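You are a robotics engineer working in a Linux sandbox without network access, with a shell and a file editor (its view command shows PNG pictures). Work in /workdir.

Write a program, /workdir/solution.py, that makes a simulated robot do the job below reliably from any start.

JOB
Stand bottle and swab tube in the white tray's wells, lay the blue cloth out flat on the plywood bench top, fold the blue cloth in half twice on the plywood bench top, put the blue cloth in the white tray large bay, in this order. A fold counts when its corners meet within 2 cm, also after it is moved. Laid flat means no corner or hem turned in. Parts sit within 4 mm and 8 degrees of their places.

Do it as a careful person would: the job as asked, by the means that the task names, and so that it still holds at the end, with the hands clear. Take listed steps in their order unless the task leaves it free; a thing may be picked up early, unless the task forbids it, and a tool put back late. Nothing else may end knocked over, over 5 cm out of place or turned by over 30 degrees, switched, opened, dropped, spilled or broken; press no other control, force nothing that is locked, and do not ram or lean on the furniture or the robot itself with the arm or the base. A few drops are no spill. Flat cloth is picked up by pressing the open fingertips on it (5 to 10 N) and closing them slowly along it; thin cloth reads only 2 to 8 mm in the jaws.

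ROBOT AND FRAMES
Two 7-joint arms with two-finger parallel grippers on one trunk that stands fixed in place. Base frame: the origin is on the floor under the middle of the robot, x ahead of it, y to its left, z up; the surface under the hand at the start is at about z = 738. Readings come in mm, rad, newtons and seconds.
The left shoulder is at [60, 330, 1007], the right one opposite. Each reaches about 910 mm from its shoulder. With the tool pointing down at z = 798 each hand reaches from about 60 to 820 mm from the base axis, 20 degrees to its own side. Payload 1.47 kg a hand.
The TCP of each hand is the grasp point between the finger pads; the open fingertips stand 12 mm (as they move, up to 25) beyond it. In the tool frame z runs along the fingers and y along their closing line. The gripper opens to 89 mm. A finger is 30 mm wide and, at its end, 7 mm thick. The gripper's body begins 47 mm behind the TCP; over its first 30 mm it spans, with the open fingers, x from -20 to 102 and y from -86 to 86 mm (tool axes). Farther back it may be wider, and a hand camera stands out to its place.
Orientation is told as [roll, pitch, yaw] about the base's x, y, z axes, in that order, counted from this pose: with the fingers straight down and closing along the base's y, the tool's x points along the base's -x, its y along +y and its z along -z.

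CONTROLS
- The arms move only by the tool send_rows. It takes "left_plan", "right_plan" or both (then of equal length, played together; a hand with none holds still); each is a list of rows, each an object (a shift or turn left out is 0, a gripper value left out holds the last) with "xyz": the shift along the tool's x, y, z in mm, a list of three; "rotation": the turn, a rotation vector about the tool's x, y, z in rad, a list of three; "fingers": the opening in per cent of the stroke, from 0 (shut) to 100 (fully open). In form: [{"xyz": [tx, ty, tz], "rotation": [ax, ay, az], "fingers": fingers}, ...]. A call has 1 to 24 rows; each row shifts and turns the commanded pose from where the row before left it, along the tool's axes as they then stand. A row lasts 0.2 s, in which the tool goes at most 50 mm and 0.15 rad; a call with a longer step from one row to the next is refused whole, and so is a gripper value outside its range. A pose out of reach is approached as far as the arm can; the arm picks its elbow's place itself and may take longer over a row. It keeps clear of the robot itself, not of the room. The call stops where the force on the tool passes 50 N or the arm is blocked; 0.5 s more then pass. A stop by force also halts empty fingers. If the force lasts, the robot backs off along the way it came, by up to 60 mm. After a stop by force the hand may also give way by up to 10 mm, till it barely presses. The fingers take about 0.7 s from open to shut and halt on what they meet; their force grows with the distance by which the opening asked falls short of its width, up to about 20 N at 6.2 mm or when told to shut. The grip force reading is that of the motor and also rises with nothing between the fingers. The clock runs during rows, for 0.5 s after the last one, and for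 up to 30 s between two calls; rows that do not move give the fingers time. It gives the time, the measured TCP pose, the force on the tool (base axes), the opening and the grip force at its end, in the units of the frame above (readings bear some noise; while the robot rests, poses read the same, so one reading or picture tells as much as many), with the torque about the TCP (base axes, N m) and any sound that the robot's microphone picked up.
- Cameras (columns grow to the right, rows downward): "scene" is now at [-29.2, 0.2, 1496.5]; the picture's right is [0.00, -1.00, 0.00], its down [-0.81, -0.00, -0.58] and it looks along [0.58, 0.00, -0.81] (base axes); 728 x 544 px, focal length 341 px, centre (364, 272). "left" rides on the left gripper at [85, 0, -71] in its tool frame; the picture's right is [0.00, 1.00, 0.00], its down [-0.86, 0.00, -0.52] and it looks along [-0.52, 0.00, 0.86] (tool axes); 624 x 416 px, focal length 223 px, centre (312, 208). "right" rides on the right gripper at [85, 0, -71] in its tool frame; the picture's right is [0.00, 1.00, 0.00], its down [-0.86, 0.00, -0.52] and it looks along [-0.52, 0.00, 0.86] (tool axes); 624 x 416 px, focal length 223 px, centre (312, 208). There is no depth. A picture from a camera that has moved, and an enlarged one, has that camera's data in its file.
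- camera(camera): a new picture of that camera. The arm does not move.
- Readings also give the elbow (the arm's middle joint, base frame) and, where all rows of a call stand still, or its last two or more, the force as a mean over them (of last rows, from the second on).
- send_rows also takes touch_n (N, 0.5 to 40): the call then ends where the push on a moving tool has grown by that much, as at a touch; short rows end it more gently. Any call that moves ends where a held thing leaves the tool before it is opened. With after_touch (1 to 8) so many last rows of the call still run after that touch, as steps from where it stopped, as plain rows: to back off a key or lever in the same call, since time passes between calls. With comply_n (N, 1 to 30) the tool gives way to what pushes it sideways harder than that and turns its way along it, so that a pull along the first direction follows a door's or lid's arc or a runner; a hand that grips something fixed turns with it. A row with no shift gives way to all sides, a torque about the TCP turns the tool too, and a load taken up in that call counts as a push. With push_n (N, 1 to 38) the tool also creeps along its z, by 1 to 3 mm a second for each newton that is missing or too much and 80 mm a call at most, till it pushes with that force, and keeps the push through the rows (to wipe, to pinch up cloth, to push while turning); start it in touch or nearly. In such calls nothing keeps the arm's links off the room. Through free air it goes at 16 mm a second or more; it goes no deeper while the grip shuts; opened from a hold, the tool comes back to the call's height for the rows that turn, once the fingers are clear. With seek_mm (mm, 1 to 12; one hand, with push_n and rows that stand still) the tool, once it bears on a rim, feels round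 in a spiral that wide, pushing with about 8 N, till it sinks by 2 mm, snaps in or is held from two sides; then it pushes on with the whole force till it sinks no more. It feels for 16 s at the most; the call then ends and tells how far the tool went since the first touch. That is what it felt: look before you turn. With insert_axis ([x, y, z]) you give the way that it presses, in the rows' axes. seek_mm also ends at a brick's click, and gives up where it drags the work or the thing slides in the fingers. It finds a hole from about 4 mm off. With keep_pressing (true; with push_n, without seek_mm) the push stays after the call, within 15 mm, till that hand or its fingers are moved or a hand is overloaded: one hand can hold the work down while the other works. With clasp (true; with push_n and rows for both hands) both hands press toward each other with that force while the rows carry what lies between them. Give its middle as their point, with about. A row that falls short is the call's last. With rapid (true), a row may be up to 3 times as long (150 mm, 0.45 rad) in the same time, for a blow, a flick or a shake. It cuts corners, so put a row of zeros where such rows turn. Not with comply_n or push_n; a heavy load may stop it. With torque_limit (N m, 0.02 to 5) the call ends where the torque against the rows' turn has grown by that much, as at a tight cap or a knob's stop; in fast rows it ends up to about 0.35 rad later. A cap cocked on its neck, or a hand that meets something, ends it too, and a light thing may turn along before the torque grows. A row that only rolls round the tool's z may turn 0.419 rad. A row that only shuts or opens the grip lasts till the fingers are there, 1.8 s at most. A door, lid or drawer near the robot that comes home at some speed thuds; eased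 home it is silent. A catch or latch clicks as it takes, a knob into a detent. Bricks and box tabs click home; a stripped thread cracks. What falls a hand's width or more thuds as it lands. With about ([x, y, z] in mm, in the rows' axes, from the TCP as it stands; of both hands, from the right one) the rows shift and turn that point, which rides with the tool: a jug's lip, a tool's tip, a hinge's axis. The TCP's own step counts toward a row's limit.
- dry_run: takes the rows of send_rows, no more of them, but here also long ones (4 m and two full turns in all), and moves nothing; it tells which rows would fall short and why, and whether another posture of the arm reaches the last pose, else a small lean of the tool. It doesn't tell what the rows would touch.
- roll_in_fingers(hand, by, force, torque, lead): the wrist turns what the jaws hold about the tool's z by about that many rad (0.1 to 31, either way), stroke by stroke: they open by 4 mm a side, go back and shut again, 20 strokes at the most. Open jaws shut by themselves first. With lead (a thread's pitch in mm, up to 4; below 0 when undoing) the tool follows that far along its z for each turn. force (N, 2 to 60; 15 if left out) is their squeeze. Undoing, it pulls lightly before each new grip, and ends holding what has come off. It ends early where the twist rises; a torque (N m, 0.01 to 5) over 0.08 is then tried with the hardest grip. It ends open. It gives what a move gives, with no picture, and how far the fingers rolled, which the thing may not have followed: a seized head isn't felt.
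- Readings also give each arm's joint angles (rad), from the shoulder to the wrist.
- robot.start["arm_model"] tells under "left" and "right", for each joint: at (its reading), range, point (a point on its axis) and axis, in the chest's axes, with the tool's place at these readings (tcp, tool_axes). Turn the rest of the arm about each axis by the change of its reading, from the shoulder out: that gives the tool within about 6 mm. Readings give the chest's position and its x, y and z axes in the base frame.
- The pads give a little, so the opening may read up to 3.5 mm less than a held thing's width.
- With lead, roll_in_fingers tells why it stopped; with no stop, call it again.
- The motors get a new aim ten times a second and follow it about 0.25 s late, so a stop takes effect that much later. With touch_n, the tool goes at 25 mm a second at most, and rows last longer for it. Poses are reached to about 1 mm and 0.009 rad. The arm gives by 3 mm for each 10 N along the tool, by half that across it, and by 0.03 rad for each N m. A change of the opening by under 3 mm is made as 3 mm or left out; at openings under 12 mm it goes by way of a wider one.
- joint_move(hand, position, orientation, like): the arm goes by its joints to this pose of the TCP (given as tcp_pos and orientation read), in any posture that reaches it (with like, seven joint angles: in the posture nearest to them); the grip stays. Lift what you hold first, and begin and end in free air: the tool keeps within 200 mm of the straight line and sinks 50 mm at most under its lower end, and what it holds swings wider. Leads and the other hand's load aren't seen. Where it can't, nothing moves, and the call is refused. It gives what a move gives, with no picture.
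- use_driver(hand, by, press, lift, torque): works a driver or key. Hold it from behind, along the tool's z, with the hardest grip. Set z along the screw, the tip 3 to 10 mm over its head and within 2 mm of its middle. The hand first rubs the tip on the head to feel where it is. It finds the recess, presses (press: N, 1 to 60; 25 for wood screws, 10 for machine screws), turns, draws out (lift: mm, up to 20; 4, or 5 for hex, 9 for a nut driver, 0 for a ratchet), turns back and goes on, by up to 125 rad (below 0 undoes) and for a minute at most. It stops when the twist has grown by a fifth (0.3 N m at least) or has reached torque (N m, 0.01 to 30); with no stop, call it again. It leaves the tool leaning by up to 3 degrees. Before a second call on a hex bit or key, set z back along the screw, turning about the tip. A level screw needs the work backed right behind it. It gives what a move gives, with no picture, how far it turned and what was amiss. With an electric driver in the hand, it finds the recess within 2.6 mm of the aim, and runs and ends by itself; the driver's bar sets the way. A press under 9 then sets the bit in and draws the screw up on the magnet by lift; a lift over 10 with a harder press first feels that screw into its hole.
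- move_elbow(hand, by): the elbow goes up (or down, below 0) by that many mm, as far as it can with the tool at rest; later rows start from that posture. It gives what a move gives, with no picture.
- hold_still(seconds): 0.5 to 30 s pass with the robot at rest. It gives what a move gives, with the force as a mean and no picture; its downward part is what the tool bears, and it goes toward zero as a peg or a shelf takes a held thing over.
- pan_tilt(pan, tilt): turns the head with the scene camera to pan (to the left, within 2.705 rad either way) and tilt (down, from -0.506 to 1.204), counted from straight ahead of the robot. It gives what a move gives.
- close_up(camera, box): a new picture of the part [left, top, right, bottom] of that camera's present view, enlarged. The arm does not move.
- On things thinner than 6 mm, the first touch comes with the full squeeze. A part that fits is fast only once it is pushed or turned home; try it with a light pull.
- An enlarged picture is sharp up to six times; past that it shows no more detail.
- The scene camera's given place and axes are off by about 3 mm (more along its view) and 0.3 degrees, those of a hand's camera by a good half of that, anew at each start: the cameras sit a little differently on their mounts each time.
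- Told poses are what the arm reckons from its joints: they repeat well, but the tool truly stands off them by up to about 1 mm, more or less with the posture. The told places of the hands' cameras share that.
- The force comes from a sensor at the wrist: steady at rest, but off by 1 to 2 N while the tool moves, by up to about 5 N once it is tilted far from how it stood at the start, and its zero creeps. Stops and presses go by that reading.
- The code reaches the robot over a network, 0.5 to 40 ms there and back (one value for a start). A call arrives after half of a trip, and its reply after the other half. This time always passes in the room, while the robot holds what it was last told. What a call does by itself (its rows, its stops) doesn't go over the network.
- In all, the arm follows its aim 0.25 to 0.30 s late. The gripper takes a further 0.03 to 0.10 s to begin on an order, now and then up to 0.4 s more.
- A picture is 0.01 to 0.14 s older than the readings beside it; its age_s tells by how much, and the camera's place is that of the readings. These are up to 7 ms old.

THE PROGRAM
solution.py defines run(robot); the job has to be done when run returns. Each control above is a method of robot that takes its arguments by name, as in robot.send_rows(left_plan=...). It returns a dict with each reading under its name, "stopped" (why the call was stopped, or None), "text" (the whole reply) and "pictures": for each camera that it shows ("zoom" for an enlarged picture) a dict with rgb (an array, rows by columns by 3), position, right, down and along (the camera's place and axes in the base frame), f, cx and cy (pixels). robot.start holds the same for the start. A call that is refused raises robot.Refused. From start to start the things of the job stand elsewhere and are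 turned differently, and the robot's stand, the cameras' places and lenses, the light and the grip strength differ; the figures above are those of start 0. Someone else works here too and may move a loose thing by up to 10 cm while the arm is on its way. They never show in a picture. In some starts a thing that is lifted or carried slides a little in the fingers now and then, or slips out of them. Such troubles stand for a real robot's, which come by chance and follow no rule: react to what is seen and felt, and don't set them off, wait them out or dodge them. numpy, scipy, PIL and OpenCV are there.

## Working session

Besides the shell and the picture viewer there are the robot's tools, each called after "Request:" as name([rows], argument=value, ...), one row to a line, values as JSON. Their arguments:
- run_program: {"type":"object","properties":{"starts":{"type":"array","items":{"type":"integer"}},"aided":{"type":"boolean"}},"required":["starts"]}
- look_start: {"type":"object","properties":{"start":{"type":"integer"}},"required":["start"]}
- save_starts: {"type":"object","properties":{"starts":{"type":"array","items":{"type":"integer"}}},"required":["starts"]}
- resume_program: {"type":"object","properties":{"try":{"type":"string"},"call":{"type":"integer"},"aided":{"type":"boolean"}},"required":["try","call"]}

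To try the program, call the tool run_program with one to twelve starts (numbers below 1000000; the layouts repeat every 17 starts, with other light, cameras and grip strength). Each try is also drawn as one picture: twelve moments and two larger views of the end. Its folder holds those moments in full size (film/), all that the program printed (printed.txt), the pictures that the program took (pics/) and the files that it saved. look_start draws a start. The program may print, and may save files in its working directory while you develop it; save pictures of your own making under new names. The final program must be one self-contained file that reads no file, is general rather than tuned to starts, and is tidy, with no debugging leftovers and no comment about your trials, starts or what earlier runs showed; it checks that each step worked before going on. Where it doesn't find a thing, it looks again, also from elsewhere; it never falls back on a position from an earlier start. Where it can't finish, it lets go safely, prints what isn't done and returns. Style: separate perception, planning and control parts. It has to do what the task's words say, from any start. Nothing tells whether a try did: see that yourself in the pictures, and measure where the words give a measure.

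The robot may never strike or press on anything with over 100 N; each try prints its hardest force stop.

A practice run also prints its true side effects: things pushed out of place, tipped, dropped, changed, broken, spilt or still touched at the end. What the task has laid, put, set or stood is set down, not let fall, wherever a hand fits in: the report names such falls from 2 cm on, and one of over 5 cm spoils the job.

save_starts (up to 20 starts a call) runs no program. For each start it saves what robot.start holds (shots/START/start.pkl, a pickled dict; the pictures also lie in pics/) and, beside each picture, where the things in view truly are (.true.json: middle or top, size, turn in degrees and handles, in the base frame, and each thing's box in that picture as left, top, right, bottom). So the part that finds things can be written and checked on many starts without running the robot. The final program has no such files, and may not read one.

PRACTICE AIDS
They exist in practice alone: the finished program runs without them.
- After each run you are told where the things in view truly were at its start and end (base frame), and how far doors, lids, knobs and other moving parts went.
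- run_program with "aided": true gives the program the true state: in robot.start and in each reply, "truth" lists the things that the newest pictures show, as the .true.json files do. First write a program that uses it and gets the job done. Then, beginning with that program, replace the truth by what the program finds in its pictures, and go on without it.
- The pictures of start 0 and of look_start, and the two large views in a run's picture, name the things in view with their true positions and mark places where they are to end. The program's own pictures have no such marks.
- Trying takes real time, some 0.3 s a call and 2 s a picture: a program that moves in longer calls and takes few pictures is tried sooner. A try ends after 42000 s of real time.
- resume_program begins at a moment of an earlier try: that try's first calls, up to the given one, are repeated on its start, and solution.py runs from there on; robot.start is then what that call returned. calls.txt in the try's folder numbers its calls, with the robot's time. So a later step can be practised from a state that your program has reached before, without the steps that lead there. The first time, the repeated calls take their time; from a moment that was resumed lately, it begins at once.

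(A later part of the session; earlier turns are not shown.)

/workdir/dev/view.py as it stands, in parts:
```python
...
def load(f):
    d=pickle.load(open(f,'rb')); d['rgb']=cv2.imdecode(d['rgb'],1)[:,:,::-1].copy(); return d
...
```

```bash
cd /workdir && cat src/h_job_items.py src/e_plan_items.py src/d_arm.py
```

```text
# ======================================================================================
# The job
# ======================================================================================

def note(*words):
    """Progress and findings, for whoever watches the robot."""
    print(*words)


class Workplace:
    """What is known of the bench and the tray; kept up to date from the head camera."""

    def __init__(self, robot):
        self.body = Body(robot)
        self.eyes = Eyes(robot, self.body)
        self.bench = self.tray = None

    def overview(self):
        """A look at the whole bench with the hands out of the way."""
        self.body.park('left', 'right')
        z = self.body.table
        reach = [[x, y, z] for x in (300, 860) for y in (-480, 560)]
        for points in (reach, None, reach):
            view = self.eyes.look('scene', points)
            tray = find_tray(view, z)
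            if tray is not None:
                self.tray = tray
                return view
        if self.tray is None:
            raise Failure('the tray is not in sight')
        return view

    def survey(self):
        """Finds bench and tray, feels the bench's height and checks the hand cameras."""
        body = self.body
        view = self.overview()
        self.find_bench()
        spot = free_spot(view, self.bench, self.tray.place(0, -250), 80)
        heights = []
        for hand in SIDE:
            pose = Pose(spot + UP * 120, tool_axes(-UP, -SIDE[hand] * left_of(AHEAD)))
            body.prepare(hand, [pose])
            body.move(hand, shifted(pose, UP * 60), pose, opening=0, settle=2)
            self.eyes.calibrate(hand)
            body.move(hand, shifted(pose, -UP * (100 - fingertip(0))), step=30)
            if body.touch_down(hand, 42):
                heights.append(body.pose(hand).p[2] - fingertip(0))
            body.park(hand)
        if not heights:
            raise Failure('the bench top could not be felt')
        body.table = min(heights) if np.ptp(heights) > 4 else float(np.mean(heights))
        self.overview()
        self.find_bench()

    def find_bench(self):
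        for _ in range(3):
            self.bench = find_bench(self.eyes.look('scene'), self.body.table, self.tray)
            if self.bench is not None:
                return
        raise Failure('the edges of the plywood top are not in sight')

    def on_bench(self, point):
        ahead, left = self.bench.coordinates(point)
        return -10 < ahead < 750 and -60 < left < 1150


class ItemTask:
    """Stands the bottle or the swab tube in its well."""

    def __init__(self, place, kind):
        self.place, self.body, self.eyes, self.kind = place, place.body, place.eyes, kind
        self.scale, self.uncovered = 1.0, 0

    def locate(self):
        view = self.place.overview()
        for _ in range(2):
            item = find_item(view, self.kind, self.body.table, self.place.tray, self.place.on_bench, self.scale)
            if item is not None:
                return view, item
            view = self.eyes.look('scene')
        return view, self.search_by_hand()

    def search_by_hand(self):
        """Looks down on the bench and into the tray with the hand cameras."""
        for hand, point in (('left', self.place.tray.centre), ('right', self.place.bench.place(250, 250))):
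            pose = self.body.arms[hand].staging(Pose(point, tool_axes(-UP, AHEAD)), self.body.table + TRAVEL_HEIGHT)
            self.body.prepare(hand, [pose])
            self.body.move(hand, pose, opening=STROKE, settle=1)
            item = find_item(self.eyes.look(hand), self.kind, self.body.table, self.place.tray,
                             self.place.on_bench, self.scale)
            self.body.park(hand)
            if item is not None:
                return item
        return None

    def is_seated(self, item):
        return item is not None and is_upright(item) and apart(item.foot, self.place.tray.well(self.kind)) < 13

    def run(self):
        for _ in range(12):
            view, item = self.locate()
            if self.is_seated(item):
                return True
            try:
                if item is None:
                    note(f'The {self.kind.name} is not in sight.')
                elif is_upright(item):
                    self.move_to_well(item)
                elif not self.uncover(view, item):
                    self.stand_up(view, item)
            except Slip as slip:
                note(f'The {self.kind.name} slipped.')
                self.give_up_hold(*slip.args)
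        return self.is_seated(self.locate()[1])

    def uncover(self, view, item):
        """Draws the cloth off the item's cap if it lies over it; tells whether there was need."""
        cap = item.foot + item.axis * (self.kind.length * item.scale - 8) + UP * 5
        if self.uncovered >= 2 or not cloth_over(view, cap, 6):
            return False
        self.uncovered += 1
        note('uncover')
        body, place = self.body, self.place
        point = at_height(cap + item.axis * 58, body.table + 4)
        hand = min(SIDE, key=lambda h: apart(point, body.arms[h].shoulder))
        R = tool_axes(-UP, item.axis)
        poses = [reaching(body.arms[hand], point + item.axis * along + UP * up, R, R[:, 1])
                 for along, up in ((0, 200), (0, 70), (0, 0), (10, 12), (100, 16), (100, 70))]
        body.prepare(hand, poses)
        body.move(hand, *poses[:2], opening=56)
        body.move(hand, poses[2], step=5, touch_n=4)
        body.grip([hand], 0)
        body.move(hand, *poses[3:5], step=15)
        self.eyes.look('scene', point + CIRCLE * 200)
        body.grip([hand], 50)
        body.move(hand, poses[5])
        return True

    def look_closer(self, hand, item):
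        """Finds the item again with the camera of the hand that hovers over it."""
        view = self.eyes.look(hand, cube(middle_of(item, self.kind), 0.5 * self.kind.length + 10))
        return refine_item(view, self.kind, item)

    def width(self):
        return 2 * self.kind.radius * self.scale

    def grips_body(self, hand):
        return abs(self.body.opening(hand) + 1 - self.width()) < 4.5

    def take(self, hand, item, grasp, clearance):
        """Lowers the open hand on an item and shuts it; the item in the tool's axes, or None."""
        body = self.body
        body.move(hand, shifted(grasp, UP * clearance), step=20)
        stopped = body.move(hand, grasp, step=5, touch_n=6)
        if stopped and body.pose(hand).p[2] > grasp.p[2] + 4:
            return None
        body.grip([hand], 0)
        if not self.grips_body(hand):
            body.grip([hand], self.width() + 16)
            return None
        held = in_tool(item, body.pose(hand))
        return held._replace(foot=held.foot * [1, 0, 1], axis=unit(held.axis * [1, 0, 1]))

    def carry(self, hand, *poses, **options):
        if has_slipped(self.body.move(hand, *poses, **options)) or not self.grips_body(hand):
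            raise Slip(hand)

    def give_up_hold(self, hand):
        """Lowers what the fingers may still have caught, and opens them."""
        if self.body.opening(hand) > 4:
            self.body.touch_down(hand, 55, 2.5)
        self.let_go(hand)

    def check_hold(self, hand, held):
        """The item's place in the hand, taken from a picture if it has clearly swung or slid sideways."""
        tool = self.body.pose(hand)
        item = in_base(held, tool)
        middle, reach = middle_of(item, self.kind), 0.5 * self.kind.length + 15
        seen = ItemMatcher(self.eyes.look(hand, cube(middle, reach - 15)), self.kind, middle, reach).held(item, tool)
        log('held', in_tool(seen, tool).foot - held.foot, np.degrees(np.cross(item.axis, seen.axis) @ tool.R[:, 1]), seen.score)
        shift, swing = seen.foot - item.foot, norm(seen.axis - item.axis)
        seen = seen._replace(foot=seen.foot - seen.axis * (shift @ seen.axis))
        slid = norm(seen.foot - item.foot) > 4.5 or swing > 0.1
        return in_tool(seen, tool) if slid and seen.score > 0.3 and norm(shift) < 28 and swing < 0.45 else held

    def set_down(self, hand, held, spot):
        """Stands the held item on the bench and opens the hand."""
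        self.carry(hand, carrying(held, spot + UP * 24, UP, level(self.body.pose(hand).R[:, 1])), step=5, touch_n=5)
        self.body.touch_down(hand, 50)
        self.let_go(hand)

    def let_go(self, hand):
        self.body.send({hand: [{'fingers': 100 * (self.width() + extra) / STROKE} for extra in (6, 22)]})

    def stand_up(self, view, item):
        """Takes the lying item, turns it upright and stands it beside the tray."""
        body, kind, place = self.body, self.kind, self.place
        spot = free_spot(view, place.bench, place.tray.place(30, -225), 75)
        by_tray = min(place.tray.distance(item.foot + item.axis * along) for along in (50, 110)) < 45
        plan = None if by_tray else plan_uprighting(body.arms, kind, item, spot, body.table)
        if plan is None:
            return self.lay_handier(view, item)
        hand, hover = plan.hand, plan.poses[0]
        body.prepare(hand, plan.poses)
        body.move(hand, body.arms[hand].staging(hover, body.table + 200), hover, opening=2 * kind.radius + 17, settle=1)
        item = self.look_closer(hand, item)
        if item is None:
            return
        self.scale = float(np.clip(item.scale, 0.95, 1.05))
        held = self.take(hand, item, side_grasp(kind, item), 45)
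        if held is None:
            return
        poses = uprighting_poses(kind, held, body.pose(hand), spot, plan.toward)
        self.carry(hand, poses[0], step=15)
        self.carry(hand, *poses[1:], step=30, settle=1)
        self.set_down(hand, self.check_hold(hand, held), spot)
        body.move(hand, shifted(body.pose(hand), UP * 45 - plan.toward * 60), step=25)

    def lay_handier(self, view, item):
        """Moves an item that lies awkwardly to where it can be stood up."""
        body, kind, bench = self.body, self.kind, self.place.bench
        spot, axis = free_spot(view, bench, bench.place(130, 330), 85), -left_of(bench.ahead)
        plan = plan_relaying(body.arms, kind, item, spot, axis)
        if plan is None:
            raise Failure(f'the {kind.name} lies out of reach')
        hand, camera = plan
        grasp = waist_grasp(kind, item, camera)
        hover = shifted(grasp, UP * 90)
        body.prepare(hand, [hover, grasp] + relaying_poses(grasp, camera, spot, axis))
        body.move(hand, body.arms[hand].staging(hover, body.table + 200), hover, opening=2 * kind.radius + 17, settle=1)
        item = self.look_closer(hand, item)
        if item is not None and self.take(hand, item, waist_grasp(kind, item, camera), 50) is not None:
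            self.carry(hand, *relaying_poses(body.pose(hand), camera, spot, axis), step=25)
            body.touch_down(hand, 55)
            self.let_go(hand)

    def move_to_well(self, item):
        """Takes the standing item from above and lowers it into its well."""
        body, kind, tray = self.body, self.kind, self.place.tray
        camera_side = -left_of(tray.ahead)
        clearance = (kind.length - kind.top_grip) * self.scale + 32
        grasp = top_grasp(kind, item, camera_side)
        hover = shifted(grasp, UP * (clearance + 25))
        over_well = shifted(grasp, tray.well(kind) - item.foot + UP * 50)
        hand = min(SIDE, key=lambda h: body.arms[h].best_start([hover, grasp, over_well])[1] + (h == 'right'))
        body.prepare(hand, [hover, grasp, over_well])
        body.move(hand, body.arms[hand].staging(hover, body.table + 240), hover, opening=self.width() + 34, settle=1)
        item = self.look_closer(hand, item)
        held = item and self.take(hand, item, top_grasp(kind, item, camera_side), clearance)
        if held is None:
            return
        if not self.insert(hand, held):
            held = self.check_hold(hand, held)
            pose = carrying(held, at_height(item.foot, body.table + 48), UP, level(body.pose(hand).R[:, 1]))
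            self.carry(hand, Pose(at_height(body.pose(hand).p, pose.p[2]), pose.R), pose, step=25)
            self.set_down(hand, held, item.foot)
        body.move(hand, shifted(body.pose(hand), UP * clearance), step=20)

    def insert(self, hand, held):
        """Carries the item to its well and lets go of it there; tells whether that came about."""
        body, kind, tray = self.body, self.kind, self.place.tray
        closing, well = level(body.pose(hand).R[:, 1]), tray.well(kind)

        def over(point, height):
            return carrying(held, at_height(point, body.table + height), UP, closing)

        def height():
            log('height', body.pose(hand).p - over(well, TRAY_FLOOR).p)
            return body.pose(hand).p[2] - over(well, TRAY_FLOOR).p[2]

        for _ in range(2):
            self.carry(hand, over(in_base(held, body.pose(hand)).foot, 48), step=15)
            self.carry(hand, over(well - tray.ahead * 62, 48), step=30, settle=2)
            well = find_well(self.eyes.look(hand, cube(well + UP * 15, 45)), kind, well, tray.scale)
            if well is None:
                return False
            held = self.check_hold(hand, held)
            self.carry(hand, over(well, 48), over(well, WELL_TOP + 15), step=20, settle=1)
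            body.touch_down(hand, WELL_TOP + 30, 2.5)
            first_touch = height()
            if first_touch > 14 and self.grips_body(hand):
                body.send({hand: [{}, {}]}, push_n=6, seek_mm=6)
            if height() < max(14, first_touch - 12) or not self.grips_body(hand):
                self.let_go(hand)
                return True
        return False

SIDE_GRASP_TILT = np.radians(50)
Uprighting = namedtuple('Uprighting', 'hand grasp spot toward poses')


def side_grasp(kind, item):
    """A grasp of a lying item that leans in from the cap's end, so that it leans down when the item stands."""
    R = tool_axes(-np.cos(SIDE_GRASP_TILT) * UP - np.sin(SIDE_GRASP_TILT) * item.axis, UP)
    floor = item.foot[2] - kind.radius
    point = item.foot + item.axis * kind.side_grip * item.scale
    return Pose(at_height(point, floor + finger_depth(R, 2 * kind.radius) + 2.0), R)


def in_tool(item, tool):
    return item._replace(foot=tool.R.T @ (item.foot - tool.p), axis=tool.R.T @ item.axis)


def in_base(item, tool):
    return item._replace(foot=tool.p + tool.R @ item.foot, axis=tool.R @ item.axis)


def carrying(held, foot, axis, closing):
    """The tool's pose that gives a held item this foot and axis, with the fingers closing along `closing`."""
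    def frame(along, across):
        return np.column_stack([along, across, np.cross(along, across)])
    R = frame(axis, closing) @ frame(unit(held.axis * [1, 0, 1]), np.array([0.0, 1.0, 0.0])).T
    return Pose(foot - R @ held.foot, R)


def uprighting_poses(kind, held, grasp, spot, toward):
    """Low over the bench to a spot, turning the item upright on the way."""
    lifted = shifted(grasp, UP * 36)
    upright = carrying(held, spot + UP * 24, UP, left_of(toward))
    poses = [lifted] + between(lifted, upright, 4)
    for index in (1, 2, 3):
        foot = in_base(held, poses[index]).foot
        poses[index] = shifted(poses[index], UP * max(0, spot[2] + 30 + kind.radius - foot[2]))
    return poses


def plan_uprighting(arms, kind, item, spot, table):
    """Which hand takes a lying item, and toward where it points when it stands the item on the spot."""
    grasp = side_grasp(kind, item)
    held = in_tool(item, grasp)
    options = []
    for hand, swing in itertools.product(('right', 'left'), (0.5, -0.5, 0, 1, -1)):
        arm = arms[hand]
        toward = heading(bearing(spot - arm.shoulder) + swing)
        hover = shifted(grasp, UP * 70)
        poses = [hover, grasp] + uprighting_poses(kind, held, grasp, spot, toward)
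        strain = arm.best_start([arm.staging(hover, table + TRAVEL_HEIGHT)] + poses)[1]
        options.append((strain, Uprighting(hand, grasp, spot, toward, poses)))
        if strain < 0.5:
            break
    strain, plan = min(options, key=lambda option: option[0])
    return plan if strain < 10 else None


def top_grasp(kind, item, camera_side):
    return Pose(item.foot + UP * kind.top_grip * item.scale, tool_axes(-UP, camera_side))


def waist_grasp(kind, item, camera):
    """A grasp of a lying item from straight above, with the camera toward its cap (1) or its foot (-1)."""
    height = item.foot[2] - kind.radius + fingertip(2 * kind.radius) + 3
    return Pose(at_height(middle_of(item, kind), height), tool_axes(-UP, camera * item.axis))


def relaying_poses(grasp, camera, spot, axis):
    """Low over the bench to a spot, turning a lying item to point along `axis`."""
    lifted = shifted(grasp, UP * 40)
    return [lifted] + between(lifted, Pose(at_height(spot, lifted.p[2]), tool_axes(-UP, camera * axis)), 3)


def plan_relaying(arms, kind, item, spot, axis):
    """The hand and camera side that can move a lying item to a spot; None if there are none."""
    def strain(option):
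        grasp = waist_grasp(kind, item, option[1])
        return arms[option[0]].best_start([shifted(grasp, UP * 90), grasp] + relaying_poses(grasp, option[1], spot, axis))[1]
    best = min(itertools.product(SIDE, (1, -1)), key=strain)
    return best if strain(best) < 10 else None

# ======================================================================================
# Planning
# ======================================================================================

WRIST_LENGTH = 247.0
TRAVEL_HEIGHT = 270.0


class ArmModel:
    """Kinematics of one arm: foresees which postures a path of the tool leads through."""

    def __init__(self, hand, model, chest):
        self.side = SIDE[hand]
        self.reference = np.array(model['at'])
        self.low, self.high = np.array(model['range']).T
        self.points = np.array(model['point']) + chest
        self.axes = np.array([unit(a) for a in model['axis']])
        self.cross = [np.cross(np.eye(3), a) for a in self.axes]
        self.cross2 = [k @ k for k in self.cross]
        u, _, vt = np.linalg.svd(np.array(model['tool_axes']).T)
        self.tool = Pose(np.array(model['tcp']) + chest, u @ vt)
        self.shoulder = self.points[0]

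    def forward(self, q):
        """The tool's pose, and a point and the axis of each joint."""
        R, t = np.eye(3), np.zeros(3)
        points, axes = np.empty((7, 3)), np.empty((7, 3))
        for i, angle in enumerate(q - self.reference):
            points[i], axes[i] = R @ self.points[i] + t, R @ self.axes[i]
            R = R + R @ (np.sin(angle) * self.cross[i] + (1 - np.cos(angle)) * self.cross2[i])
            t = points[i] - R @ self.points[i]
        return Pose(R @ self.tool.p + t, R @ self.tool.R), points, axes

    def solve(self, pose, q, like=None, rounds=8):
        """Joint angles for a pose, from q on, and the remaining error in mm."""
        for count in range(rounds):
            tool, points, axes = self.forward(q)
            error = np.r_[(pose.p - tool.p) / 300, cv2.Rodrigues(pose.R @ tool.R.T)[0].ravel()]
            jacobian = np.vstack([np.cross(axes, tool.p - points).T / 300, axes.T])
            inverse = jacobian.T @ np.linalg.inv(jacobian @ jacobian.T + 1e-3 * np.eye(6))
            change = inverse @ error
            if like is not None and count < rounds - 5:
                pull = (like - q) * [0.5, 0.1, 0.5, 0, 0, 0, 0]
                change += pull - inverse @ (jacobian @ pull)
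            largest = np.abs(change).max()
            q = np.clip(q + change / max(1, largest / 0.4), self.low + 0.04, self.high - 0.04)
            if largest < 3e-3:
                break
        return q, norm(error) * 300

    def strain(self, q):
        """Zero for an easy posture; over 1 near a joint's stop, stretched, or with the elbow low or inward."""
        margin = np.minimum(q - self.low, self.high - q)
        margin[3] = min(q[3] - 0.35, self.high[3] - 0.25 - q[3])
        elbow = self.forward(q)[1][3] - self.shoulder
        return float(np.sum(np.maximum(0, 1.3 - margin / 0.25) ** 2) + 3 * max(0, 0.35 - max(q[5], 0))
                     + 0.3 * max(0, abs(q[4]) - 1.3) + max(0, 90 - elbow[2]) / 100
                     + max(0, -self.side * elbow[1] - 0.6 * max(elbow[0], 0) - 60) / 100)

    def track(self, q, poses):
        """The postures at the poses when the tool goes straight through them, and the worst strain."""
        last, postures, worst = self.forward(q)[0], [], 0.0
        for pose in poses:
            for part in between(last, pose, steps_between(last, pose, 90, 0.35)):
                q, error = self.solve(part, q)
                worst = max(worst, self.strain(q) + (10 + error if error > 2.5 else 0))
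            last = pose
            postures.append(q)
        return postures, worst

    def postures(self, pose):
        """The distinct elbow-up postures that reach a pose."""
        wrist = pose.p - WRIST_LENGTH * pose.R[:, 2] - self.shoulder
        inward = np.arctan2(-self.side * wrist[1], wrist[0])
        found = []
        for swivel, roll in itertools.product((0.6, -0.3, 1.3), (-2.2, 0, 2.2)):
            like = np.array([inward - swivel, 0.4, swivel, 1.8, 0, 1.2, roll])
            q, error = self.solve(pose, like, like, 25)
            if error < 2 and all(np.abs(q - other).max() > 0.3 for other in found):
                found.append(q)
        return found

    def best_start(self, poses):
        """The posture at the first pose from which the rest is easiest, and that strain."""
        best, least = None, np.inf
        for q in self.postures(poses[0]):
            strain = self.track(q, poses)[1]
            if strain < least - 0.15:
                best, least = q, strain
            if least < 0.15:
                break
        return best, least

    def staging(self, pose, height):
        """A pose in free air at this height, over the given one and within easy reach."""
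        wrist = at_height(pose.p, max(height, pose.p[2])) - WRIST_LENGTH * pose.R[:, 2] - self.shoulder
        reach = np.sqrt(max(640 ** 2 - wrist[2] ** 2, 300 ** 2))
        excess = max(0.0, norm(wrist[:2]) - reach)
        return Pose(at_height(pose.p, max(height, pose.p[2])) - level(wrist) * excess, pose.R)
```

```bash
cd /workdir && ls | head -30; ls -d runs/* tries/* 2>/dev/null | tail -30
```

```text
__pycache__
dev
pics
runs
shots
solution.py
src
start0
tmp
runs/030_start21
runs/030_start22
runs/030_start23
runs/030_start29
runs/030_start30
runs/030_start31
runs/030_start32
runs/030_start33
runs/031_start9
runs/032_start9
runs/033_start9
runs/034_start9
runs/035_start0
runs/035_start1
runs/035_start13
runs/035_start15
runs/035_start16
runs/035_start2
runs/035_start3
runs/035_start4
runs/035_start5
runs/035_start6
runs/035_start7
runs/035_start8
runs/036_start2
runs/037_start2
runs/038_start2
runs/039_start2
runs/040_start2
runs/041_start2
```

```bash
cd /workdir && cat dev/ed.py dev/view.py dev/p2.py dev/outl.py; python - <<'E'
import json,glob
for s in (0,1,2,17,18,34,35):
    f=sorted(glob.glob(f'shots/{s}/pics/*scene*.true.json'))[0]
    t=json.load(open(f)); t=t if isinstance(t,list) else t.get('things',t)
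    print(s,[{k:v for k,v in x.items() if k not in('box','own_corners')} for x in t if 'cloth' in x['name']])
E
```

```text
import glob
def sub(key,a,b):
    f=glob.glob('/workdir/src/'+key+'_*.py')[0] if len(key)==1 else key
    s=open(f).read(); assert s.count(a)==1,(f,s.count(a),a); open(f,'w').write(s.replace(a,b))
def block(key,start,end,new):
    f=glob.glob('/workdir/src/'+key+'_*.py')[0] if len(key)==1 else key
    s=open(f).read(); assert s.count(start)==1,(f,s.count(start),start); i=s.index(start); j=len(s) if end is None else s.index(end,i+1)
    open(f,'w').write(s[:i]+new+s[j:])
import sys, glob, pickle, cv2, numpy as np, os
def load(f):
    d=pickle.load(open(f,'rb')); d['rgb']=cv2.imdecode(d['rgb'],1)[:,:,::-1].copy(); return d
def project(pic, P):
    d = np.atleast_2d(P) - pic['position']; z = d @ pic['along']
    return np.column_stack([pic['cx'] + pic['f'] * (d @ pic['right']) / z, pic['cy'] + pic['f'] * (d @ pic['down']) / z])
def draw(f):
    d=load(f); im=d['rgb'][:,:,::-1].copy()
    for t in d['truth'] or []:
        if 'own_corners' in t:
            for i,(u,v) in enumerate(project(d,np.array(t['own_corners']))):
                if abs(u)<5000 and abs(v)<5000:
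                    cv2.circle(im,(int(u),int(v)),3,(0,0,255),1); cv2.putText(im,str(i),(int(u)+4,int(v)-4),0,0.5,(0,0,255),1)
    return im
def grid(ims,labs,cols,w,out):
    h=int(w*max(i.shape[0]/i.shape[1] for i in ims)); res=[]
    for lab,i in zip(labs,ims):
        s=w/i.shape[1]; j=cv2.resize(i,(w,min(h,int(i.shape[0]*s))),interpolation=cv2.INTER_AREA if s<1 else cv2.INTER_CUBIC)
        k=np.zeros((h,w,3),np.uint8); k[:j.shape[0]]=j
        cv2.putText(k,lab,(3,14),0,0.45,(0,0,0),3); cv2.putText(k,lab,(3,14),0,0.45,(0,255,255),1); res.append(k)
    while len(res)%cols: res.append(res[0]*0)
    cv2.imwrite(out,np.vstack([np.hstack(res[i:i+cols]) for i in range(0,len(res),cols)]))
if __name__=='__main__':
    cols,w=int(sys.argv[1]),int(sys.argv[2])
    fs=sys.argv[3:] or sorted(glob.glob(sorted(glob.glob('runs/*'))[-1]+'/**/snap*.pkl',recursive=True))
    grid([draw(f) for f in fs],[f.split('/')[1][:3]+' '+os.path.basename(f)[4:-4] for f in fs],cols,w,'tmp/a.png')
"""p2.py run name starts: pictures after the last action of that name"""
import sys,os,glob,pickle; sys.path.insert(0,'dev')
import view
run,name,offs,w=sys.argv[1],sys.argv[2],[int(v) for v in sys.argv[3].split(',')],int(sys.argv[4]); fs=[]
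for s in sys.argv[5:]:
    s,_,which=s.partition(':'); D=f'runs/{run}_start{s}'
    k=[int(a[-7:-4]) for a in sorted(glob.glob(D+'/act*.pkl')) if pickle.load(open(a,'rb'))['name']==name][int(which or -1)]
    fs+=[(glob.glob(D+'/snap%03d*'%(k+o)) or sorted(glob.glob(D+'/snap*')))[-1] for o in offs]
view.grid([view.draw(f) for f in fs],[f.split('/')[1][9:]+' '+os.path.basename(f)[4:-4] for f in fs],len(offs),w,'tmp/a.png')
import sys,glob,re,numpy as np,itertools
for D in sorted(glob.glob('runs/%s_start*'%sys.argv[1]),key=lambda d:int(d.split('start')[1])):
    L=[l for l in open(D+'/log.txt') if '>> state' in l or '>> #' in l]; out=[]
    for i,l in enumerate(L[:-1]):
        m=re.search(r'(fold1|fold2|stow)',l)
        if m and 'state' in L[i+1]:
            def show(s):
                a=re.search(r'A (\S+) \[([^\]]*)\] \[([^\]]*)\] (.*)',s); o=eval(a[4]); ln=np.array(a[2].split(),float)
                d=sorted(np.linalg.norm(np.subtract(p,q)) for p,q in itertools.combinations(o,2)) if o else [0]*6
                return '%s %s m%s'%(a[1][1:],'/'.join('%.0f'%v for v in ln),'/'.join('%.0f'%float(v) for v in a[3].split())),d
            if m[1]=='fold1': out.append(show(L[i-1])[0])
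            t,d=show(L[i+1]); out.append('%s %s G%.0f'%(m[1][-1],t,d[1] if m[1]=='fold1' else d[-1]))
    print(D.split('start')[1],' | '.join(out))
0 [{'name': 'blue cloth', 'centre': [565.0, -233.0, 760.0], 'corners': [[501.0, -145.0, 750.0], [493.0, -328.0, 752.0], [686.0, -295.0, 739.0], [611.0, -174.0, 756.0]], 'top_z': 804.0, 'lies_open': 0.27}]
1 [{'name': 'blue cloth', 'centre': [597.0, -334.0, 764.0], 'corners': [[544.0, -239.0, 754.0], [511.0, -422.0, 751.0], [709.0, -410.0, 744.0], [649.0, -280.0, 761.0]], 'top_z': 808.0, 'lies_open': 0.26}]
2 [{'name': 'blue cloth', 'centre': [579.0, -156.0, 762.0], 'corners': [[485.0, -107.0, 742.0], [504.0, -257.0, 751.0], [704.0, -212.0, 742.0], [623.0, -94.0, 760.0]], 'top_z': 806.0, 'lies_open': 0.28}]
17 [{'name': 'blue cloth', 'centre': [565.0, -233.0, 760.0], 'corners': [[501.0, -145.0, 750.0], [493.0, -328.0, 752.0], [686.0, -295.0, 739.0], [611.0, -174.0, 756.0]], 'top_z': 804.0, 'lies_open': 0.27}]
18 [{'name': 'blue cloth', 'centre': [597.0, -334.0, 764.0], 'corners': [[544.0, -239.0, 754.0], [511.0, -422.0, 751.0], [709.0, -410.0, 744.0], [649.0, -280.0, 761.0]], 'top_z': 808.0, 'lies_open': 0.26}]
34 [{'name': 'blue cloth', 'centre': [565.0, -233.0, 760.0], 'corners': [[501.0, -145.0, 750.0], [493.0, -328.0, 752.0], [686.0, -295.0, 739.0], [611.0, -174.0, 756.0]], 'top_z': 804.0, 'lies_open': 0.27}]
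35 [{'name': 'blue cloth', 'centre': [597.0, -334.0, 764.0], 'corners': [[544.0, -239.0, 754.0], [511.0, -422.0, 751.0], [709.0, -410.0, 744.0], [649.0, -280.0, 761.0]], 'top_z': 808.0, 'lies_open': 0.26}]
```

```bash
cd /workdir && for d in runs/035_start*; do echo -n "${d#*start}: "; head -c 900 $d/printed.txt | head -1 | sed 's/aim [-0-9 ]*//g; s/ in [-0-9 ]*/ /g'; done; python dev/outl.py 035; ls runs/035_start4 | grep -v snap | grep -v act
```

```text
0: [73] The bottle slipped. 27 s 19 s 35 p 71 p 84 D 88 p 93 D 99 z8,6,2,4 diag 472 465 S(1 4 p0) 99 S(0 1 p6) 99 z6,6,2,4 diag 473 470 fold1 o 2.6 1.9 G1 (1 1 1) (-0 5 4) fold2 o 3.8 3.8 G2=10 (-9 5 -2) (-2 6 3) (-1 5 1) stow o 3.5 26 G3=7 (-6 3 -2) (-1 2 3) (-0 4 1) 1: [69] The bottle slipped. 26 s 36 p 81 D 90 p 95 D 95 p 93 D 96 z2,2,2,2 diag 458 443 S(0 13 p0) 92 S(0 0 p30) 97 p 98 D 98 z2,2,2,2 diag 466 452 S(2 14 p0) 98 S(1 2 p6) 99 p 91 D 95 z2,1,4,2 diag 461 436 S(4 0 p0) 93 S(0 9 p15) 99 z2,1,2,2 diag 450 454 fold1 o 2.0 2.3 G1 (-0 -2 1) (14 9 -7) fold2 o 2.3 2.3 G2=108 (-63 87 4) (-42 67 0) (-2 2 13) stow o 3.2 29 G3=89 (-39 79 -3) (-32 63 -6) (11 6 31) 13: 28 s 35 p 71 p 96 D 97 z2,6,2,19 diag 469 457 S(6 4 p0) 97 S(inf inf p13) 96 p 96 D 96 z2,3,2,17 diag 460 471 S(1 1 p0) 97 S(3 0 p8) 98 z2,2,2,9 diag 464 474 fold1 o 2.4 2.4 G1 (-0 -3 1) (4 -1 5) fold2 o 2.4 4.4 G2=123 (-68 103 2) (-53 96 8) (-7 15 6) stow o 2.0 30 G3=115 (-71 91 -20) (-65 88 -14) (-9 13 20) 15: 28 s 39 p 68 p 95 D 96 z2,6,2,4 diag 461 461 S(inf inf p0) 94 S(1 0 p24) 98 p 98 D 99 z2,2,2,2 diag 469 469 S(1 6 p0) 99 S(2 0 p8) 99 z2,2,2,2 diag 469 472 fold1 o 2.3 2.1 G1 (1 2 0) (-2 -2 1) fold2 o 3.1 3.6 G2=23 (-17 5 0) (-1 9 5) (6 4 7) stow o 4.4 27 G3=11 (-10 1 -1) (-4 6 6) (0 4 6) 16: 28 s 35 p 45 p 78 p 95 D 97 z2,2,3,5 diag 469 458 S(4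 2 p0) 97 S(3 1 p10) 98 z2,2,4,4 diag 472 463 fold1 o 2.3 2.3 G1 (4 13 -4) (-17 15 4) fold2 o 2.0 3.2 G2=103 (-35 61 -2) (-61 80 -3) (-1 -3 4) stow o 10.4 30 G3=104 (-21 65 -33) (-56 87 -40) (1 0 3) 2: [30] uncover 29 s 38 p 36 p 48 p 84 D 92 p 95 D 99 z1,1,1,2 diag 468 471 S(4 4 p0) 99 S(0 0 p10) 99 z1,1,1,1 diag 475 470 fold1 o 2.3 2.0 G1 (-3 -0 1) (-0 3 2) fold2 o 2.3 2.0 G2=130 (-77 105 0) (-76 103 2) (-5 21 24) stow o 7.6 30 G3=132 (-86 100 4) (-98 79 7) (5 18 19) 3: [29] uncover 25 s 38 p 63 p 94 D 97 z13,8,1,4 diag 469 450 S(3 4 p0) 97 S(4 2 p11) 99 z8,6,1,3 diag 472 460 fold1 o 2.4 2.4 G1 (1 7 1) (5 10 6) fold2 o 4.1 4.1 G2=13 (-5 5 -1) (-11 8 5) (0 5 0) stow o 4.1 26 G3=7 (-2 4 -1) (-6 4 5) (-1 5 0) 4: [68] The bottle slipped. 27 s 44 p 65 p 96 D 96 z2,3,2,2 diag 467 403 S(2 6 p0) 96 S(4 25 p10) 99 p 99 D 98 z2,2,2,2 diag 468 424 S(4 4 p0) 98 S(1 24 p0) 98 p 95 D 99 z2,2,2,2 diag 468 418 S(4 4 p0) 99 S(1 24 p4) 100 p 96 D 100 z2,3,2,2 diag 468 425 S(4 2 p0) 100 S(2 25 p0) 99 p 90 D the cloth could not be laid flat
5: 27 s 41 p 89 D 94 p 97 D 99 z2,13,2,4 diag 471 457 S(5 4 p0) 99 S(0 0 p8) 95 z2,11,2,3 diag 447 472 fold1 o 2.0 2.4 G1 (2 4 2) (2 7 0) fold2 o 3.3 4.0 G2=16 (-4 5 0) (-8 12 0) (5 3 0) stow o 2.0 27 G3=16 (-3 4 0) (-8 12 0) (5 3 0) 6: [30] uncover 29 s 46 p 56 p 87 D 88 p 84 D 96 z1,1,1,1 diag 465 454 S(4 7 p0) 97 S(inf inf p8) 92 p 96 D 98 z1,1,1,1 diag 462 469 S(7 0 p0) 97 S(0 3 p7) 98 z1,1,1,1 diag 468 472 fold1 o 2.4 1.5 G1 (-2 1 1) (1 3 1) fold2 o 2.8 4.1 G2=12 (-9 7 0) (-0 2 3) (3 3 2) stow o 3.6 26 G3=11 (-7 5 0) (2 -2 3) (4 1 2) 7: 27 s 35 p 44 p 87 D 89 p 95 D 98 z1,1,1,9 diag 474 454 S(8 4 p0) 98 S(0 0 p5) 99 z1,1,1,7 diag 474 463 fold1 o 2.4 2.4 G1 (-2 -5 1) (5 -5 0) fold2 o 3.6 2.8 G2=12 (-8 -0 -1) (3 4 1) (1 -3 0) stow o 3.6 26 G3=9 (-7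 -1 -1) (1 2 2) (-2 -3 1) 8: 27 s 44 p 50 p 80 D 91 p 97 D 98 z1,6,12,1 diag 466 453 S(4 5 p0) 98 S(0 0 p12) 99 z1,9,8,1 diag 463 472 fold1 o 2.4 1.9 G1 (3 0 2) (0 5 2) fold2 o 4.3 4.0 G2=5 (-2 4 -3) (-1 1 2) (4 3 2) stow o 4.0 27 G3=5 (-2 3 -3) (-2 1 2) (3 2 1) 0 .00 334/334/326/335 m4/3 | 1 .50 335/164/328/168 m6/4 G6 | 2 .25 166/165/167/165 m6/6 G10 | w .26 168/174/168/171 m4/6 G7
1 .01 329/336/334/336 m10/14 | 1 .52 166/338/170/339 m5/4 G18 | 2 .30 173/190/196/182 m22/26 G108 | w .31 194/183/186/185 m18/24 G95
2 .99 331/328/330/328 m6/3 | 1 .49 334/164/333/163 m3/4 G4 | 2 .31 202/173/217/194 m30/53 G130 | w .32 206/173/233/170 m35/42 G132
3 .98 326/327/332/330 m5/4 | 1 .50 163/330/163/339 m6/7 G12 | 2 .25 167/168/164/168 m9/12 G14 | w .26 170/176/167/172 m9/14 G9
4 
5 .94 319/328/324/317 m5/2 | 1 .49 163/324/166/336 m14/8 G7 | 2 .26 176/168/162/170 m8/10 G16 | w .25 176/166/161/169 m7/10 G16
6 .97 330/331/324/325 m5/5 | 1 .49 333/160/328/165 m7/3 G3 | 2 .25 165/167/165/164 m7/6 G12 | w .26 170/170/174/163 m4/6 G12
7 .99 331/335/329/330 m4/5 | 1 .50 336/162/336/169 m3/2 G7 | 2 .25 166/165/167/165 m8/5 G12 | w .26 173/167/173/167 m7/6 G9
8 .00 330/332/334/332 m4/3 | 1 .50 336/164/335/166 m2/4 G5 | 2 .25 164/167/168/163 m4/6 G7 | w .26 169/168/172/165 m5/4 G6
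13 .01 332/333/334/332 m6/4 | 1 .51 339/168/334/165 m8/11 G7 | 2 .31 180/179/198/191 m26/26 G123 | w .31 167/211/204/172 m25/42 G117
15 .99 331/329/329/331 m4/5 | 1 .50 164/334/167/337 m4/6 G3 | 2 .26 174/167/160/174 m6/8 G24 | w .27 171/175/164/178 m5/7 G13
16 .98 331/328/326/327 m5/6 | 1 .50 341/166/334/164 m10/13 G23 | 2 .29 186/176/184/182 m22/22 G103 | w .30 183/200/176/176 m15/20 G112
calls.txt
film
film.png
log.txt
pics
printed.txt
solution.py
```

```bash
cd /workdir && python dev/p2.py 035 fold2 0,1,2 520 16 1 3 && echo ok
```

```text
ok
```

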